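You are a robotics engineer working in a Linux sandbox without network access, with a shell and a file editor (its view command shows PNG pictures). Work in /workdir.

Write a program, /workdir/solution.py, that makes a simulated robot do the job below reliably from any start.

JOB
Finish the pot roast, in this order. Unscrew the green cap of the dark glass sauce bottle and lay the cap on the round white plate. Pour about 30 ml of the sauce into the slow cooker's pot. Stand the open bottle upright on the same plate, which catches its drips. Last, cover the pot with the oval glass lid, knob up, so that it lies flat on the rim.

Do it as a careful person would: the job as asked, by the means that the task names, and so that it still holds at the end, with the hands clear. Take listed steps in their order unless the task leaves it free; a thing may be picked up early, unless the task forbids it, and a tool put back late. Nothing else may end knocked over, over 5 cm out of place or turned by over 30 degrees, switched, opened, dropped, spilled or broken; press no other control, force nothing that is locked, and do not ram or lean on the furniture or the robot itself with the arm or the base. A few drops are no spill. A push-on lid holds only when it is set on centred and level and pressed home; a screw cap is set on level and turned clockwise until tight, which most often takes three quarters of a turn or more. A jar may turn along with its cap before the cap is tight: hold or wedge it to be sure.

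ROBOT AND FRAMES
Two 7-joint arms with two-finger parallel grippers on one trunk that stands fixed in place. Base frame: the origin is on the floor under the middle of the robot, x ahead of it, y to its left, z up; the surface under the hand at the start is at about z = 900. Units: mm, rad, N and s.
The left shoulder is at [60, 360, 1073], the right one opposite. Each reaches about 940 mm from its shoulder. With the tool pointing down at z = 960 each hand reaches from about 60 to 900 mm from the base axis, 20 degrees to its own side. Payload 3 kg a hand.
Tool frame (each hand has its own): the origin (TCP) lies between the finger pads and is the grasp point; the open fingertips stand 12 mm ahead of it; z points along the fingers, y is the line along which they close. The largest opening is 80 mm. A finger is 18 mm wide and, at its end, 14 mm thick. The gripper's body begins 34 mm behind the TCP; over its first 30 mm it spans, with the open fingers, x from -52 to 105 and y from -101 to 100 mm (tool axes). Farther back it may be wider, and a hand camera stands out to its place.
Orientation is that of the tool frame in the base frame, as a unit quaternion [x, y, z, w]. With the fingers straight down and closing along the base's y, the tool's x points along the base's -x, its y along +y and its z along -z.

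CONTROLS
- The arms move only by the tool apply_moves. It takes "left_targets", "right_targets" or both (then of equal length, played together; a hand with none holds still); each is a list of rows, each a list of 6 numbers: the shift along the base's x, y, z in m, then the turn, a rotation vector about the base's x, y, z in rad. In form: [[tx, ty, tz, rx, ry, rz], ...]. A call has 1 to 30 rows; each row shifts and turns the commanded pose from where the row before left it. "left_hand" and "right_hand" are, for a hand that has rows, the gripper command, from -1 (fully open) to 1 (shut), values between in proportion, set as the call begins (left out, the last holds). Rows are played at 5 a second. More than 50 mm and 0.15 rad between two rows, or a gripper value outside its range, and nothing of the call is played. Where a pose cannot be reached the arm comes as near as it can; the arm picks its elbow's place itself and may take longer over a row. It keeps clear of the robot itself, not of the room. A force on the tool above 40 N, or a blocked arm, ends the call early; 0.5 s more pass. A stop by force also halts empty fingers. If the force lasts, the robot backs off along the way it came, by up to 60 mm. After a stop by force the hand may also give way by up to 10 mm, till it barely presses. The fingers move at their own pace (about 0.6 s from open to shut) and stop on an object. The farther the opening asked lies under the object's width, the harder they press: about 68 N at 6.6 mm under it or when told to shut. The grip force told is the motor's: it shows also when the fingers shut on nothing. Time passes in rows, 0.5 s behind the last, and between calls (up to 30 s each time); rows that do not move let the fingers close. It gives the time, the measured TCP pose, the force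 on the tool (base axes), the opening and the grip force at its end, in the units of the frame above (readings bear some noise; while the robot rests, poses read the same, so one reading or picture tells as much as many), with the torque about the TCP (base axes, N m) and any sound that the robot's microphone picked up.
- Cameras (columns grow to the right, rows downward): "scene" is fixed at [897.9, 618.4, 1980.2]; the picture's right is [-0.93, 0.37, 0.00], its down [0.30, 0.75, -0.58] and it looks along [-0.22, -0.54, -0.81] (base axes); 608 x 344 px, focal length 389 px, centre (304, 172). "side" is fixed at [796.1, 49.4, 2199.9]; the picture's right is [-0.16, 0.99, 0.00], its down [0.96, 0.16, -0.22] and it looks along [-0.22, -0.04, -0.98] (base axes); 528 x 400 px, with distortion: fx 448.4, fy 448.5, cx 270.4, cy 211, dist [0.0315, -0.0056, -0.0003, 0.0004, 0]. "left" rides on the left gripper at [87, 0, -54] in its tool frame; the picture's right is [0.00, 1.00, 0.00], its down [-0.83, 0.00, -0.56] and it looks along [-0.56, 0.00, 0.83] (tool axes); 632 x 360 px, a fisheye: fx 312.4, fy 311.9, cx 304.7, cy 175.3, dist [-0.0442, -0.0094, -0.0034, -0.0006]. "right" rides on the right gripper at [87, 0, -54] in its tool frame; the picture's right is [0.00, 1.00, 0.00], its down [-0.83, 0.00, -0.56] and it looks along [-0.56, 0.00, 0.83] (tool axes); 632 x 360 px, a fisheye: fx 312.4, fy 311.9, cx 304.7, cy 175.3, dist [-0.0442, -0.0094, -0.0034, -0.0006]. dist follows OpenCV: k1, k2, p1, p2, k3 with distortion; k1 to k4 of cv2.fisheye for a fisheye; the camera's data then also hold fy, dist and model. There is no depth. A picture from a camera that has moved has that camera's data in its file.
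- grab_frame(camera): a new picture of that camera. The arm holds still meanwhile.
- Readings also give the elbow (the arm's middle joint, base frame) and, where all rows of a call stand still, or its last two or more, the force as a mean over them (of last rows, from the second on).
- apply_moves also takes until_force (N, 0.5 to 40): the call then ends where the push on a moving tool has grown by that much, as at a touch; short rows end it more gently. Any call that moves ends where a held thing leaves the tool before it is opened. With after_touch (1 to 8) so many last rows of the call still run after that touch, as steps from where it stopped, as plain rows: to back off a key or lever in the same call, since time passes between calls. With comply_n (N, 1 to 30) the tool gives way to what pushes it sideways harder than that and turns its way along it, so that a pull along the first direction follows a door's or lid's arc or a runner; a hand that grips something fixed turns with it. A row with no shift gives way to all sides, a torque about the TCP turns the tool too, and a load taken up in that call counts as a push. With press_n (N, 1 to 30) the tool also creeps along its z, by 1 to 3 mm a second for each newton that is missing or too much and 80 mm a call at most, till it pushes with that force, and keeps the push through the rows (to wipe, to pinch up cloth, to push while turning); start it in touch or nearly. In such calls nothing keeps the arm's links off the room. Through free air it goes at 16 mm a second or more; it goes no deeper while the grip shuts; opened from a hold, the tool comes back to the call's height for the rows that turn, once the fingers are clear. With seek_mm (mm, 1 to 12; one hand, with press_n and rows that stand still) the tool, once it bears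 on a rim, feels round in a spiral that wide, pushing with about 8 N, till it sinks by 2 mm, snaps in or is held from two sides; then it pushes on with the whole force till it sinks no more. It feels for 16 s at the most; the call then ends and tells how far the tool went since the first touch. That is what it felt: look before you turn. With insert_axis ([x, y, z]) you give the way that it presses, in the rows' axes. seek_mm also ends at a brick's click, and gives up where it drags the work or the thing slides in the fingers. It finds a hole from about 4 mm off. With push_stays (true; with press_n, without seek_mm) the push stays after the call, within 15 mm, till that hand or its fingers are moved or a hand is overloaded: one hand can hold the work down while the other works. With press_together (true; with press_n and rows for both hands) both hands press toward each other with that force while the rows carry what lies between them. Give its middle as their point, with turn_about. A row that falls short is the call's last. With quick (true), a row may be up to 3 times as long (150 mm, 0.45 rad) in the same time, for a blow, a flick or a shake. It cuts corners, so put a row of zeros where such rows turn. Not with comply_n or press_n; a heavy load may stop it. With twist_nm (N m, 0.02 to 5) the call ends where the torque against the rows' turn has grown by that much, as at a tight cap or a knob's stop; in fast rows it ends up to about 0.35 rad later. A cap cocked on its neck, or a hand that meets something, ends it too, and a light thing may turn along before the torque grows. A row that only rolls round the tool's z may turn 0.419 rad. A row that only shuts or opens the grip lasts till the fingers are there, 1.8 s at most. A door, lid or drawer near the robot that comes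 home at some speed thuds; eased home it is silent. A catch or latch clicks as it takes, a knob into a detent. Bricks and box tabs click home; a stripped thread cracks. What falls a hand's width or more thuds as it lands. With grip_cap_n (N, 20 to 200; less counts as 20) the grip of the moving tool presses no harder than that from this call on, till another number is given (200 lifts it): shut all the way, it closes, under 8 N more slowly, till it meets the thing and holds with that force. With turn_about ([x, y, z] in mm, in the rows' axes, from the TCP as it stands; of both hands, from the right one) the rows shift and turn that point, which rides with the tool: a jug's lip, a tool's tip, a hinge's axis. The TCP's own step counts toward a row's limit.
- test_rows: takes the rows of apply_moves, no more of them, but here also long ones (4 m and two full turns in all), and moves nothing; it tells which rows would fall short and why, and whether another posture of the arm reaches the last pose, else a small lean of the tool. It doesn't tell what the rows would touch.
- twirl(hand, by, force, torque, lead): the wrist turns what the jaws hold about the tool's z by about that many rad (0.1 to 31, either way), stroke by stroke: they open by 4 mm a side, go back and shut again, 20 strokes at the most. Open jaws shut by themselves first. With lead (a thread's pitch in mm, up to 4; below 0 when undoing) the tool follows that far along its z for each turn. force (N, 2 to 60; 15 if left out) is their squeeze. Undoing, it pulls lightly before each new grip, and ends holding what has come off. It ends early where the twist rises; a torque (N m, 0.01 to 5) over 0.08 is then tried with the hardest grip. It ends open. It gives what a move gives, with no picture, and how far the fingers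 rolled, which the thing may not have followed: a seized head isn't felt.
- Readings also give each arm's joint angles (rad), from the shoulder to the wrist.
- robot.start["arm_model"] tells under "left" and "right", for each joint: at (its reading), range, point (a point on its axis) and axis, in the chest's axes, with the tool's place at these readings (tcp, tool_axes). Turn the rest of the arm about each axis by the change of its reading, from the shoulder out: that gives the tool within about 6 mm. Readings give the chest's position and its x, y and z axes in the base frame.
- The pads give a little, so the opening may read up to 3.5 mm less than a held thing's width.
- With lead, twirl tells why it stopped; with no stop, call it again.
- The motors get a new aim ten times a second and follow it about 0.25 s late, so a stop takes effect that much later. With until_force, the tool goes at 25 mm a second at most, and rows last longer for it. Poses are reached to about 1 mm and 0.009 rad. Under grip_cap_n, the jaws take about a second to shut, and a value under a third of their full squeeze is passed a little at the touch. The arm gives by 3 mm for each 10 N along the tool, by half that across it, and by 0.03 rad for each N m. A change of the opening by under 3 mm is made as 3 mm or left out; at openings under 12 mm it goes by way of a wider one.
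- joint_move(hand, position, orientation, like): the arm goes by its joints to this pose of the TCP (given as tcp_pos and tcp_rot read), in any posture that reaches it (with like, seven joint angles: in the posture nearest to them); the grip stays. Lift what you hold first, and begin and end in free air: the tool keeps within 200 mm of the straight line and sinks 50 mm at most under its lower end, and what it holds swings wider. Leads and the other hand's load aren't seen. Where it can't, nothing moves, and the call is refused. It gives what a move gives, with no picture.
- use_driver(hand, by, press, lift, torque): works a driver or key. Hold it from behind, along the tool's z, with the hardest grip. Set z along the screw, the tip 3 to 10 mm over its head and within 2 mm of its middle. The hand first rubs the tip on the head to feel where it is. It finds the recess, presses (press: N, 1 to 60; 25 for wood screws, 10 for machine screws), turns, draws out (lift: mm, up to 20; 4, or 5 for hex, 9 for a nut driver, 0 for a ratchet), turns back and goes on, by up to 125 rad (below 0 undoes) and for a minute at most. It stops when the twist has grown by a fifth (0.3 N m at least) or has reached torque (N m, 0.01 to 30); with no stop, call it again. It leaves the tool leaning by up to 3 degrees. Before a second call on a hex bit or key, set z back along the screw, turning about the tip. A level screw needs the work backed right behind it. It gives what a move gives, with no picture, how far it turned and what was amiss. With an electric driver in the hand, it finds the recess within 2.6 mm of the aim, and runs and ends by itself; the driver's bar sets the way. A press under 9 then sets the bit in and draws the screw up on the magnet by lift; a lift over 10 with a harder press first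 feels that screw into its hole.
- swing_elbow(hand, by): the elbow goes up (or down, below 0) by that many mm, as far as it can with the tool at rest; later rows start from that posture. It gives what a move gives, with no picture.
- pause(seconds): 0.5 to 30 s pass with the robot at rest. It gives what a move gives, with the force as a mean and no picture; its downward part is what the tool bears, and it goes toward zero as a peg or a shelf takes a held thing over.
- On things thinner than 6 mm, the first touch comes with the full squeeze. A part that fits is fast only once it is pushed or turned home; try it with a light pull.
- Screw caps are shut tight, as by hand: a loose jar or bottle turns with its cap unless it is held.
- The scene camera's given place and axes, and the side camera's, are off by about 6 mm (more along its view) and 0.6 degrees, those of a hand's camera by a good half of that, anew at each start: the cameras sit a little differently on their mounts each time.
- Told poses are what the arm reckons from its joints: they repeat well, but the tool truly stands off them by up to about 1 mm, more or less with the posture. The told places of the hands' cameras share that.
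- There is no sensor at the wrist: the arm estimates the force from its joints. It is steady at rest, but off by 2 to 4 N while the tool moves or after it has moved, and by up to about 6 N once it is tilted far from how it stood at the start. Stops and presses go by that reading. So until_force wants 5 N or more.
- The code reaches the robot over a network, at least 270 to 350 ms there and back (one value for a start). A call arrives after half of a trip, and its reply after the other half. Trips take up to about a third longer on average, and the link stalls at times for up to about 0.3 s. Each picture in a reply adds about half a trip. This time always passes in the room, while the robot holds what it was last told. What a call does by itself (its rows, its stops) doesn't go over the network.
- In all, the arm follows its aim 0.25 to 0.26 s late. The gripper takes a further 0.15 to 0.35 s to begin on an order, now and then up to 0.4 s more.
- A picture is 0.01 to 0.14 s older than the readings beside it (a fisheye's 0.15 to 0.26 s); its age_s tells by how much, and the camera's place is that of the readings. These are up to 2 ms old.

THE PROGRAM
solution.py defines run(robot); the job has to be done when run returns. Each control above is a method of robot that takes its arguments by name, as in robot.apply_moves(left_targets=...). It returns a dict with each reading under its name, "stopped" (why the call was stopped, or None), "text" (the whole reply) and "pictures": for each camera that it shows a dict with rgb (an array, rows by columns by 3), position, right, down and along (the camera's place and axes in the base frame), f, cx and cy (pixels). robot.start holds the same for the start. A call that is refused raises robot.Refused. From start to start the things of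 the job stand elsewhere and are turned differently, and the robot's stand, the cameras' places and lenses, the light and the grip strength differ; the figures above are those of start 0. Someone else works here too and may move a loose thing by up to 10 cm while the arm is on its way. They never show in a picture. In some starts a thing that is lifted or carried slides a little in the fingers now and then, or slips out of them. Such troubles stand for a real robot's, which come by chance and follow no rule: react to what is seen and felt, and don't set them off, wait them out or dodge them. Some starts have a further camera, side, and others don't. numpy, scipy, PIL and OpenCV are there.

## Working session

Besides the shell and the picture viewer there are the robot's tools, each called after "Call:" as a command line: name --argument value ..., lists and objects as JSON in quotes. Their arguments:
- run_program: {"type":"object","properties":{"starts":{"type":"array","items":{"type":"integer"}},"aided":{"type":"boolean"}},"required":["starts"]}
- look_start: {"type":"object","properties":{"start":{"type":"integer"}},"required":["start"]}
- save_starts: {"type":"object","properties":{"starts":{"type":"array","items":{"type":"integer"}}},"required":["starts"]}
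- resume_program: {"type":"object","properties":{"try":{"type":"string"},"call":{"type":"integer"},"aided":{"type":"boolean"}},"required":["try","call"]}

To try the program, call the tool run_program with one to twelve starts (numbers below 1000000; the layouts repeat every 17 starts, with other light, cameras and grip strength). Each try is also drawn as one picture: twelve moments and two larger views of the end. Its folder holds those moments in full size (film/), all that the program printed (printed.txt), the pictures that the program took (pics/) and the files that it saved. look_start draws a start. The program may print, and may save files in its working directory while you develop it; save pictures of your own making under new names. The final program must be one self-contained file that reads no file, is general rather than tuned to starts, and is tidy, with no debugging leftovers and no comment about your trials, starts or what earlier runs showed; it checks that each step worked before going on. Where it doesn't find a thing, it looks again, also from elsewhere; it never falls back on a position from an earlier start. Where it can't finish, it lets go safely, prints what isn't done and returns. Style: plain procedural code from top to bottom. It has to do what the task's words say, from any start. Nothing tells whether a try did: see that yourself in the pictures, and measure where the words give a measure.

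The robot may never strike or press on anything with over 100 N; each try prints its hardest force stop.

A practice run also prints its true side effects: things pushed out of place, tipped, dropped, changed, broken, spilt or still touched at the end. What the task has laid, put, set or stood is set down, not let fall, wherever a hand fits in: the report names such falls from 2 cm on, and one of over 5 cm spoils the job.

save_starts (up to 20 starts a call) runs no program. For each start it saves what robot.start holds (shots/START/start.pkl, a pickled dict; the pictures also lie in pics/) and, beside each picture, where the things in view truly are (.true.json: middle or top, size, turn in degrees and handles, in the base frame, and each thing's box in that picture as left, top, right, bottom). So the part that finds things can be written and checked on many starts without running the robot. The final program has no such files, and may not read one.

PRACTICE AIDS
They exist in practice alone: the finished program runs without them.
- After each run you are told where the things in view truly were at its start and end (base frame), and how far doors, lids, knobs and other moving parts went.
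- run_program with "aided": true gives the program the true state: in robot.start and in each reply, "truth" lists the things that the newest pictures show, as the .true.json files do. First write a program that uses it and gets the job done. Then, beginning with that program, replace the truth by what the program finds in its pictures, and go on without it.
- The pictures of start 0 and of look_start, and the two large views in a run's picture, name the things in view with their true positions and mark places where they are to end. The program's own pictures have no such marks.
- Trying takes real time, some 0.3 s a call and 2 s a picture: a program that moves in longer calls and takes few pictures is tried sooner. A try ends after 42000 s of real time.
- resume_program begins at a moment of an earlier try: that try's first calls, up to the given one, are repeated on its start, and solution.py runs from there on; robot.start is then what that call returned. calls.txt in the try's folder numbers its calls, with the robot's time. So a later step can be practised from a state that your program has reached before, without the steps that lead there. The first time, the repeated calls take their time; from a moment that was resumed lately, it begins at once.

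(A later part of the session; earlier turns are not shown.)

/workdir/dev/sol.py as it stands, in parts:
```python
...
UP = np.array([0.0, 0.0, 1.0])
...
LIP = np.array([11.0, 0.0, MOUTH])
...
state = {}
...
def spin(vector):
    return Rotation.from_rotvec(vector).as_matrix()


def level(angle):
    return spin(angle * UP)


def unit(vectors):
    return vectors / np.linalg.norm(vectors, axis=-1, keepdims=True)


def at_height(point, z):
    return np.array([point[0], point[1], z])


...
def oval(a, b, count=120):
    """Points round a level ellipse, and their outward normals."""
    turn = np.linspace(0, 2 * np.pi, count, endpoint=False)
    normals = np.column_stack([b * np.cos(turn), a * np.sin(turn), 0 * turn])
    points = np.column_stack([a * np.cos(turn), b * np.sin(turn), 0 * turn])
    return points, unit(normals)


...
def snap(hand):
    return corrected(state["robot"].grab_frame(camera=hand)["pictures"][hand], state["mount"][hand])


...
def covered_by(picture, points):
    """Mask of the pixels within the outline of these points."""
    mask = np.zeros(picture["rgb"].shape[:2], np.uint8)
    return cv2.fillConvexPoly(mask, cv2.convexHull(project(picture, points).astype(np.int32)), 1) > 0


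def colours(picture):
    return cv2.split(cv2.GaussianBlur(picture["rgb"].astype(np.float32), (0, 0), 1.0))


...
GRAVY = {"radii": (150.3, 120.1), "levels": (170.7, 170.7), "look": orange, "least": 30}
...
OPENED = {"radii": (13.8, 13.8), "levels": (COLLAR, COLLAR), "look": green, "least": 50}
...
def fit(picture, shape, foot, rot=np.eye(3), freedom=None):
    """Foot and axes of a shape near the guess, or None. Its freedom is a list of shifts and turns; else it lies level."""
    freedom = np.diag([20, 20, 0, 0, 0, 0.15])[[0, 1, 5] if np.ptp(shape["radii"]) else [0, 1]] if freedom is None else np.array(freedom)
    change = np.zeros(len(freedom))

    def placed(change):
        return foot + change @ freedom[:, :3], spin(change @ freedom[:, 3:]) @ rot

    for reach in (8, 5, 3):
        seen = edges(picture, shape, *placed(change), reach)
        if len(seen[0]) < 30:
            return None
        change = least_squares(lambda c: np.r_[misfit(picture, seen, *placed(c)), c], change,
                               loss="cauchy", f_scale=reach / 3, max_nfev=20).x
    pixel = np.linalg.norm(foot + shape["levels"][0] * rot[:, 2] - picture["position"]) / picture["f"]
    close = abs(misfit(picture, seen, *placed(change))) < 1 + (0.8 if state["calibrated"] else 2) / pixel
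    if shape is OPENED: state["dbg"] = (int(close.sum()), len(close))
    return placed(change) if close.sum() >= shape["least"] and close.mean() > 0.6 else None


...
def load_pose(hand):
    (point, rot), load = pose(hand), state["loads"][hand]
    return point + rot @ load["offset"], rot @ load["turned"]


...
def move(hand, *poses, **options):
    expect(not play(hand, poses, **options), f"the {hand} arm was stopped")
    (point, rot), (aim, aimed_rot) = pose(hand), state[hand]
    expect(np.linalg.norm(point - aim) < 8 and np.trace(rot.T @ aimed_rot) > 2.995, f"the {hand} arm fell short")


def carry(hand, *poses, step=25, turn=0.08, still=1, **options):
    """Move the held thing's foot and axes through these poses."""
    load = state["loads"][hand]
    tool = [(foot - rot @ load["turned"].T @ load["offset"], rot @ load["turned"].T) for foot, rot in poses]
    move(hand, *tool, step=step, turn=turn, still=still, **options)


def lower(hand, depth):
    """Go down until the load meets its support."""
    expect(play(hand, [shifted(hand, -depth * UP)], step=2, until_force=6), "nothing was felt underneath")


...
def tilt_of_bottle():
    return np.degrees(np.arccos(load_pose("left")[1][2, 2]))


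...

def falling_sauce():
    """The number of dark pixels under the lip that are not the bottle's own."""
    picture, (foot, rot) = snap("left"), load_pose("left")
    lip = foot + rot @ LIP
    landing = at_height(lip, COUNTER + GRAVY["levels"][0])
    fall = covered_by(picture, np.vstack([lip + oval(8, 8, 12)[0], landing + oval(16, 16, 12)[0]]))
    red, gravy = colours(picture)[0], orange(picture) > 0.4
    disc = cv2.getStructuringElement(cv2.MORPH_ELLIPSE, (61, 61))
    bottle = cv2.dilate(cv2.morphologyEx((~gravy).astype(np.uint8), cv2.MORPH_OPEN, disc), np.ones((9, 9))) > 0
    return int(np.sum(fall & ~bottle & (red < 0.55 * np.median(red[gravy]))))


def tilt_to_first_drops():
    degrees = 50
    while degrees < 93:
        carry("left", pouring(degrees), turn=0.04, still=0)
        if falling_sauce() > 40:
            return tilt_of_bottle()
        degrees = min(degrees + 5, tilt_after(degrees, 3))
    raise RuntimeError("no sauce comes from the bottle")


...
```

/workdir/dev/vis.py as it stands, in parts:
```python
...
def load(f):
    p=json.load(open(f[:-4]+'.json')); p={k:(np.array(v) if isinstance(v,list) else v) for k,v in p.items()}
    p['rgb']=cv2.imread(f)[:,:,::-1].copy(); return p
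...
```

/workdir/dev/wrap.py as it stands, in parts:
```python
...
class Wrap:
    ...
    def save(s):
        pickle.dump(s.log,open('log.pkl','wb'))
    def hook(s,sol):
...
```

```bash
cd /workdir; cat /tmp/t7.py; cat dev/wrap.py; cat dev/devwrap.py; cat dev/vol.py
```

```text
import sys; sys.path.insert(0,'/workdir/dev')
from sol import *; import sol; from data import *
np.set_printoptions(precision=1,suppress=True,linewidth=170)
state['calibrated']=True
for r in sys.argv[1:]:
    o=[]; w=[]
    for e in log(r):
        if e['cam']!='left' or e['n']<65: continue
        s=e['state']; p=np.array(s['left_tcp_pos']); rot=Rotation.from_quat(s['left_tcp_rot']).as_matrix(); pic=corrected(e['pic'],e['mount'])
        b=C(e['all']['browning sauce bottle']); tilt=np.degrees(np.arccos(rot[2,0]))
        if np.linalg.norm(b-p)>90: continue
        if tilt<45:
            if s['left_finger_gap']<50: f=fit(pic,OPENED,p-GRIP*rot[:,0],rot[:,[1,2,0]],20*np.eye(3,6))
            else: f=find(pic,OPENED,b-63*UP+[5,5,0],25); o.append(str(f and (f[0]-b)[:2]))
            o.append(str(state['dbg']))
        else:
            lip=p+rot@[MOUTH-GRIP,0,11]; pot=at_height(C(e['all']['pot rim']),1070.7)
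            surface=pot+oval(105,135)[0]; ahead=unit(at_height(rot[:,0],0)); surface=surface[(surface-lip)@ahead>-15]
            fall=covered_by(pic,np.vstack([lip+oval(8,8,12)[0],surface]))
            red,gravy=colours(pic)[0],orange(pic)>0.4
            disc=cv2.getStructuringElement(cv2.MORPH_ELLIPSE,(61,61))
            bottle=cv2.dilate(cv2.morphologyEx((~gravy).astype(np.uint8),cv2.MORPH_OPEN,disc),np.ones((9,9)))>0
            m=fall&~bottle&(red<0.55*np.median(red[gravy])); w.append(f'{m.sum()}' + (f'@{tilt:.1f}' if m.sum() else ''))
            last=(pic['rgb'][:,:,::-1].copy(),fall&~bottle,m)
    print(r[-7:],*o); print('   ',*w)
i,f,m=last; i[~f]//=2; i[m]=(0,255,0); cv2.imwrite('/tmp/v/a.png',i)
import pickle, numpy as np
class Wrap:
    def __init__(s,robot,verbose=True):
        s.r=robot; s.start=robot.start; s.Refused=robot.Refused; s.log=[]; s.truth={}; s.n=0; s.last=robot.start
        s.f=open('trace.txt','w'); s.upd(robot.start)
    def upd(s,r):
        for t in r.get('truth',[]): s.truth[t['name']]=t
    def __getattr__(s,name):
        def f(**k):
            s.n+=1
            try: r=getattr(s.r,name)(**k)
            except Exception as e:
                print(s.n,name,'EXC',e,file=s.f,flush=True); raise
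            s.upd(r)
            if 'left_tcp_pos' in r:
                s.last=r
                hs=[h for h in('left','right') if h+'_targets' in k or k.get('hand')==h] or ['left']
                o={a:(len(b) if 'targets' in a else b) for a,b in k.items() if a not in('position','orientation','like')}
                ex={a:b for a,b in r.items() if not a.startswith(('left','right','chest')) and a not in('stopped','text','t','truth','pictures')}
                print(s.n,r['t'],name,o,*[f"{h[0]} {r[h+'_tcp_pos']} F{r[h+'_ft_force']} gap {r[h+'_finger_gap']}/{r[h+'_finger_force']} q{[round(v,2) for v in r[h+'_joint angles']]}" for h in hs],r['stopped'] or '',ex or '',file=s.f,flush=True)
            elif name=='grab_frame':
                c=k['camera']; tr={t['name']:t for t in r.get('truth',[])}
                keep={a:b for a,b in s.last.items() if a.startswith(('left','right')) or a=='t'}
                s.log.append(dict(n=s.n,cam=c,pic=r['pictures'][c],truth=tr,state=keep,mount=dict(s.sol.state['mount']).get(c) if 'sol' in s.__dict__ else None))
                print(s.n,'pic',c,[(n[:6],t['centre'],t['yaw'],t['tilt']) for n,t in tr.items() if n in('browning sauce bottle','bottle cap','glass lid','side plate')],file=s.f,flush=True)
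            else: print(s.n,name,r['text'][:300],file=s.f,flush=True)
            return r
        return f
    def save(s):
        pickle.dump(s.log,open('log.pkl','wb'))
    def hook(s,sol):
        s.sol=sol; np.set_printoptions(precision=1,suppress=True,linewidth=200)
        def note(*a): print('#',*a,file=s.f,flush=True)
        def p(*a):
            note(*a); print(s.n,*a)
            if str(a[0]).startswith(('Trying','While')) and 'no longer' not in a[0]: s.grab_frame(camera='scene')
        sol.print=p
        def spy(name,show=lambda r:r):
            f=getattr(sol,name)
            def g(*a,**k):
                r=f(*a,**k); note(name,show(r)); return r
            setattr(sol,name,g)
        for n in ('neck_in_hand','boss_in_hand','find_bottle','find_cap','cap_is_on','tilt_to_first_drops'): spy(n)
        spy('falling_sauce',lambda r:f'{r} at {sol.tilt_of_bottle():.2f}')
        spy('calibrate',lambda r:(r[0],*sol.state['mount'].values()))
        spy('lid_on_pot',lambda r:(r[0],np.degrees(r[1][:2,2])))
        spy('lid_on_counter',lambda r:r[0])
import sys; sys.path.insert(0,'/workdir/dev')
import sol, wrap
def run(robot):
    w=wrap.Wrap(robot); w.hook(sol)
    try: sol.run(w)
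    finally: w.save()
import numpy as np
def V(th,r=21.5,rn=10.5,z0=4,z1=74,z2=105,top=126,head=0.0,round_=False):
    z=np.arange(z0,top,0.25)+.125
    R=np.interp(z,[z1,z2],[r,rn])
    if round_: R=rn+(r-rn)*(0.5+0.5*np.cos(np.pi*np.clip((z-z1)/(z2-z1),0,1)))
    t=np.radians(th); d=np.clip((-rn+((top-z)*np.cos(t)+head)/np.sin(t))/R,-1,1)
    return (R**2*(np.pi/2+np.arcsin(d)+d*np.sqrt(1-d*d))).sum()*.25/1000
if __name__=='__main__':
    ths=[30,50,60,65,70,74,78,80,81,82,84,86,86.7,88,90,92]
    print(ths)
    for k in [dict(),dict(r=21,rn=10),dict(head=1.5),dict(head=3),dict(r=22,rn=10,head=2),dict(r=21,rn=10,head=3,z1=80),dict(r=22.5,rn=10,head=1,z1=80)]:
        print(k,[round(V(t,**k)) for t in ths])
```

```bash
cd /workdir && python3 - <<'E'
s=open('dev/sol.py').read()
s=s.replace('''    if shape is OPENED: state["dbg"] = (int(close.sum()), len(close))\n''','')
old=s[s.index('def falling_sauce'):s.index('    red, gravy = colours(picture)[0]')]
new='''def falling_sauce():
    """The number of dark pixels between the lip and the gravy ahead of it that are not the bottle's own."""
    picture, (foot, rot) = snap("left"), load_pose("left")
    lip, surface = foot + rot @ LIP, state["pot"][0] + GRAVY["levels"][0] * UP + oval(105, 135)[0]
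    ahead = (surface - lip) @ unit(at_height(rot[:, 2], 0)) > -15
    fall = covered_by(picture, np.vstack([lip + oval(8, 8, 12)[0], surface[ahead]]))
'''
s=s.replace(old,new)
s=s.replace('if falling_sauce() > 40:','if falling_sauce() > 8:')
s=s.replace('np.degrees(np.arccos(load_pose("left")[1][2, 2]))','np.degrees(np.arccos(np.clip(load_pose("left")[1][2, 2], -1, 1)))')
open('dev/sol.py','w').write(s)
E
ls runs | tail -8; grep -n "falling\|first_drops" runs/020_start13/trace.txt | tail -12; sed -n '/first_drops/,+6p' runs/020_start13/trace.txt | cut -c1-250; cat runs/020_start15/printed.txt; grep -n "stopped\|force" runs/020_start15/trace.txt | cut -c1-300 | head -20; cat start0/pics/000_scene.true.json 2>/dev/null | head -5; ls shots/0
```

```text
016_start4
017_start4
018_start4
019_start4
020_start13
020_start14
020_start15
020_start6
144:# falling_sauce 0 at 77.33
147:# falling_sauce 0 at 77.91
150:# falling_sauce 0 at 78.57
153:# falling_sauce 0 at 78.95
156:# falling_sauce 0 at 79.60
159:# falling_sauce 0 at 80.19
162:# falling_sauce 9 at 80.84
165:# falling_sauce 6 at 81.50
168:# falling_sauce 26 at 82.39
171:# falling_sauce 37 at 82.39
174:# falling_sauce 110 at 82.96
175:# tilt_to_first_drops 82.95738306628016
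# tilt_to_first_drops 82.95738306628016
140 215.1 apply_moves {'left_targets': 27} l [668.8, 80.6, 1151.2] F[0.7, 0.4, -0.9] gap 45.5/59.3 q[0.38, 0.37, 0.06, 1.36, 0.0, 1.41, 1.83]  
141 218.6 apply_moves {'left_targets': 13} l [664.5, 56.6, 1183.4] F[0.1, 0.9, -3.3] gap 45.5/59.4 q[0.03, 0.32, 0.21, 1.61, 1.11, 1.36, 1.28]  
142 221.8 apply_moves {'left_targets': 12} l [378.2, 198.1, 1219.0] F[1.4, -0.8, -6.3] gap 45.5/59.0 q[-0.16, -0.67, -0.02, 2.73, 1.47, 1.72, 1.07]  
143 223.1 apply_moves {'left_targets': 2} l [378.5, 198.1, 1219.7] F[0.5, -1.9, -7.0] gap 45.5/59.4 q[-0.16, -0.67, -0.02, 2.73, 1.47, 1.72, 1.07]  
144 224.3 apply_moves {'right_targets': 2} r [499.4, -430.6, 1369.1] F[0.8, 0.6, -0.6] gap 37.4/0.1 q[0.41, -0.27, -0.45, 1.55, -0.12, 1.83, -1.62]  
145 pic right [('browni', [379.0, 198.0, 1215.0], -142.0, 0), ('side p', [384.0, -243.0, 910.0], 88.0, 0), ('glass ', [692.0, -346.0, 938.0], -2.0, 0)]
228 Trying to see that cap and bottle are still on the plate: the bottle was not found standing
247 Trying to see that cap and bottle are still on the plate: the bottle was not found standing
266 Trying to see that cap and bottle are still on the plate: the bottle was not found standing
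285 Trying to see that cap and bottle are still on the plate: the bottle was not found standing
304 Trying to see that cap and bottle are still on the plate: the bottle was not found standing
311 Not done: see that cap and bottle are still on the plate
81:73 135.1 apply_moves {'right_targets': 6, 'until_force': 12} r [428.1, 26.7, 1093.4] F[2.7, -0.6, -0.4] gap 26.4/38.3 q[0.51, -0.06, 0.29, 2.08, 0.02, 1.12, -1.28]  
90:81 150.5 apply_moves {'right_targets': 12, 'until_force': 6} r [414.3, -306.6, 925.5] F[-0.4, 0.7, 0.7] gap 26.4/37.3 q[-0.06, -0.32, 0.24, 2.84, 0.12, 0.61, 0.06] stopped in row 8 (right hand): the force on the tool passed its limit at 40 N (the readings are from after the stop); the commanded p
209:165 248.7 apply_moves {'left_targets': 15, 'until_force': 6} l [359.4, -308.8, 973.3] F[0.5, 1.6, 0.1] gap 45.5/65.9 q[0.36, 0.7, 0.77, 1.89, 2.35, 0.75, 0.1] stopped in row 10 (left hand): the force on the tool changed by as much as was asked; the commanded pose now lies on the row's line, as f
235:189 299.0 apply_moves {'right_targets': 20, 'until_force': 6} r [414.8, 109.9, 970.1] F[1.2, -1.4, -5.6] gap 14.3/68.2 q[0.78, 0.24, 0.15, 2.04, -0.06, 0.87, -0.61] stopped in row 14 (right hand): the force on the tool changed by as much as was asked; the commanded pose now lies on the row's lin
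259:210 340.6 apply_moves {'left_targets': 8, 'until_force': 6} l [750.9, 98.8, 1171.3] F[-1.0, 1.1, -7.8] gap 14.3/68.2 q[0.2, 0.47, 0.25, 1.24, -0.22, 1.23, -1.11]  {'stops so far': '1, the hardest at 40 N'}
260:211 342.8 apply_moves {'left_targets': 7, 'until_force': 6} l [750.0, 100.2, 1165.4] F[-0.1, 0.4, -6.4] gap 14.3/68.2 q[0.2, 0.46, 0.25, 1.26, -0.22, 1.21, -1.11]  {'stops so far': '1, the hardest at 40 N'}
pics
start.pkl
```

```bash
cd /workdir && ls dev runs runs/011_start0 runs/010_start0 2>/dev/null; tail -12 runs/011_start0/calls.txt | cut -c1-250; cat runs/011_start0/*.py 2>/dev/null | tail -40
```

```text
dev:
__pycache__
data.py
devwrap.py
gm.py
inhand.py
kin.py
last.py
lib0.py
mont.py
per.py
show.py
sol.py
sol_aided.py
sol_v1.py
strip.py
tr.sh
truth.py
vis.py
vol.py
wrap.py

runs:
002_start0
003_start0
004_start0
005_start0
006_start0
007_start0
008_start0
009_start0
010_start0
011_start0
012_start1
013_start10
013_start11
013_start12
013_start9
014_start12
014_start16
014_start2
014_start9
015_start3
015_start4
015_start5
015_start6
015_start7
015_start8
016_start4
017_start4
018_start4
019_start4
020_start13
020_start14
020_start15
020_start6

runs/010_start0:
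calls.txt
film
film.png
pics
printed.txt
solution.py

runs/011_start0:
calls.txt
film
film.png
pics
printed.txt
solution.py
88 133.1 s grab_frame
89 134.6 s pause
90 135.0 s grab_frame
91 136.6 s pause
92 137.0 s grab_frame
93 138.5 s pause
94 140.5 s apply_moves
95 141.0 s grab_frame
96 143.6 s apply_moves
97 145.6 s apply_moves
98 148.3 s apply_moves
99 153.2 s pause
import sys; sys.path.insert(0,'/workdir/dev')
from lib0 import *
def dark(r):
    im=r['pictures']['left']['rgb'].astype(int)
    return int((im[20:128,250:350,0]<50).sum())
def run(robot):
    init(robot)
    pot=np.array([800,200,1092.]); az=-100
    def at(th):
        lip=np.array([pot[0]-55,pot[1]-40,1115+max(126*np.cos(np.radians(th)),25)])
        R=tilted(az,th); return lip-R@[58,0,11],R
    go('left',*at(45),step=25); go('left',*at(72),astep=0.06); go('left',*at(77),astep=0.02,hold=3)
    th=77; on=None
    while th<90:
        th+=0.5; r=go('left',*at(th)); t=r['t']; m=tilt_now()
        d=dark(snap('left')); print(th,round(m,2),t,d)
        if d>60: break
    for k in range(3): print('hold',dark(snap('left')))
    r=go('left',*at(th+5),astep=0.015); print(r['t'],tilt_now())
    for k in range(8):
        print('hold',dark(snap('left'))); r=call('pause',seconds=0.5); print(r['t'],tilt_now())
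    go('left',*at(55),astep=0.1); snap('left')
    def at(th):
        lip=np.array([450,60,960+max(126*np.cos(np.radians(th)),25)])
        R=tilted(az,th); return lip-R@[58,0,11],R
    go('left',[470,120,1200],aim('left')[1],step=45)
    go('left',*at(75),step=40)
    go('left',*at(125),step=25,astep=0.1)
    call('pause',seconds=4)
```

```bash
cd /workdir && sed -n 84,94p runs/020_start15/trace.txt | cut -c1-700; for s in 6 13 14; do grep -n "'right_targets': 12, 'until_force': 6" runs/020_start$s/trace.txt | cut -c1-420; done
```

```text
# cap_is_on False
76 139.7 apply_moves {'left_targets': 8} l [430.0, 200.1, 993.7] F[0.6, 1.6, -2.2] gap 45.5/66.6 q[-0.38, 0.05, 0.24, 2.65, 1.44, 1.62, 0.44]  
77 144.4 apply_moves {'right_targets': 19} r [376.0, -306.8, 1106.9] F[1.5, 0.2, 0.1] gap 26.4/36.0 q[-0.04, -0.77, 0.18, 2.66, 0.12, 1.25, 0.05]  
78 pic right [('browni', [430.0, 198.0, 990.0], -113.0, 1), ('side p', [378.0, -307.0, 910.0], 62.0, 0), ('glass ', [742.0, -346.0, 938.0], -2.0, 0), ('bottle', [379.0, -307.0, 1096.0], 51.0, 0)]
79 147.7 apply_moves {'right_targets': 9} r [414.2, -307.0, 937.0] F[0.1, 0.2, 0.1] gap 26.4/36.6 q[-0.06, -0.35, 0.23, 2.83, 0.12, 0.66, 0.06]  
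80 pic right [('browni', [430.0, 198.0, 990.0], -113.0, 1), ('side p', [378.0, -307.0, 910.0], 62.0, 0), ('glass ', [742.0, -346.0, 938.0], -2.0, 0), ('bottle', [417.0, -307.0, 926.0], 51.0, 0)]
81 150.5 apply_moves {'right_targets': 12, 'until_force': 6} r [414.3, -306.6, 925.5] F[-0.4, 0.7, 0.7] gap 26.4/37.3 q[-0.06, -0.32, 0.24, 2.84, 0.12, 0.61, 0.06] stopped in row 8 (right hand): the force on the tool passed its limit at 40 N (the readings are from after the stop); the commanded pose is now the measured one {'stops so far': '1, the hardest at 40 N', 'stopped in row 8 (right hand)': 'the force on the tool passed its limit at 40 N (the readings are from after the stop); the commanded pose is now the measured one'}
82 152.2 apply_moves {'right_targets': 2, 'right_hand': 0.050000000000000044} r [414.3, -306.6, 925.4] F[0.1, 0.7, -0.2] gap 38.3/0.1 q[-0.06, -0.32, 0.24, 2.84, 0.12, 0.61, 0.06]  {'stops so far': '1, the hardest at 40 N'}
83 154.2 apply_moves {'right_targets': 6} r [414.0, -307.1, 1003.2] F[1.0, 0.9, 1.1] gap 38.3/0.0 q[-0.05, -0.51, 0.2, 2.76, 0.12, 0.89, 0.05]  {'stops so far': '1, the hardest at 40 N'}
84 156.1 apply_moves {'right_targets': 5} r [414.3, -306.4, 1170.3] F[1.9, -0.8, -0.9] gap 38.3/0.3 q[-0.05, -0.65, 0.16, 2.42, 0.09, 1.36, 0.06]  {'stops so far': '1, the hardest at 40 N'}
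85 159.9 apply_moves {'right_targets': 14} r [430.0, -503.7, 1339.4] F[0.5, -0.2, 0.3] gap 38.3/0.0 q[0.22, -0.47, -0.41, 1.8, -0.18, 1.77, -1.76]  {'stops so far': '1, the hardest at 40 N'}
90:81 146.2 apply_moves {'right_targets': 12, 'until_force': 6} r [451.7, -164.3, 921.1] F[-0.3, 0.9, 1.3] gap 26.6/38.2 q[0.19, -0.07, 0.27, 2.59, 0.03, 0.62, 0.44] stopped in row 10 (right hand): the force on the tool changed by as much as was asked; the commanded pose now lies on the row's line, as far along as the tool got {'stopped in row 10 (right hand)': "the force on the tool changed by as much as was asked; 
90:81 148.5 apply_moves {'right_targets': 12, 'until_force': 6} r [421.8, -244.3, 919.4] F[1.1, 0.5, 0.0] gap 26.5/34.8 q[0.12, -0.23, 0.21, 2.78, 0.08, 0.59, 0.25] stopped in row 12 (right hand): the force on the tool changed by as much as was asked; the commanded pose now lies on the row's line, as far along as the tool got {'stopped in row 12 (right hand)': "the force on the tool changed by as much as was asked; t
90:81 147.0 apply_moves {'right_targets': 12, 'until_force': 6} r [407.2, -161.7, 921.6] F[0.4, -1.0, 3.2] gap 26.5/37.0 q[0.11, -0.19, 0.43, 2.71, 0.13, 0.61, 0.43] stopped in row 10 (right hand): the force on the tool changed by as much as was asked; the commanded pose now lies on the row's line, as far along as the tool got {'stopped in row 10 (right hand)': "the force on the tool changed by as much as was asked; 
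```

```bash
cd /workdir && sed -i 's/step=2, until_force=6), "nothing was felt underneath"/step=1.2, until_force=6), "nothing was felt underneath"/' dev/sol.py && cat > dev/calib.py <<'E'
import sys; sys.path.insert(0,'/workdir/dev')
import sol, wrap
from sol import *
MODE='B'
def away():
    move('right',(np.array([430,-450,1250.]),state['right'][1]))
def dump():
    def at(th):
        t=np.radians(th); rot=level(np.radians(-100))@spin([0,t,0])
        lip=np.array([440,60,960+max(126*np.cos(t),25)]); return lip-rot@LIP,rot
    print('final', state['last tilt'])
    carry('left',at(40),at(75),step=30)
    carry('left',at(125),turn=0.1,still=25)
def run(robot):
    w=wrap.Wrap(robot); w.hook(sol)
    sol.lay_cap=away
    if MODE=='C': sol.pour=lambda:None
    def stop():
        dump(); raise KeyboardInterrupt
    sol.stand_bottle=stop
    try: sol.run(w)
    except KeyboardInterrupt: pass
    finally: w.save()
E
cp dev/calib.py solution.py; python3 -c "
import pickle
s=pickle.load(open('shots/0/start.pkl','rb'))
for j in s['arm_model']['right']['joints'] if 'joints' in s['arm_model']['right'] else s['arm_model']['right']: print(j)
"
```

```text
at
range
point
axis
slides
tcp
tool_axes
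```

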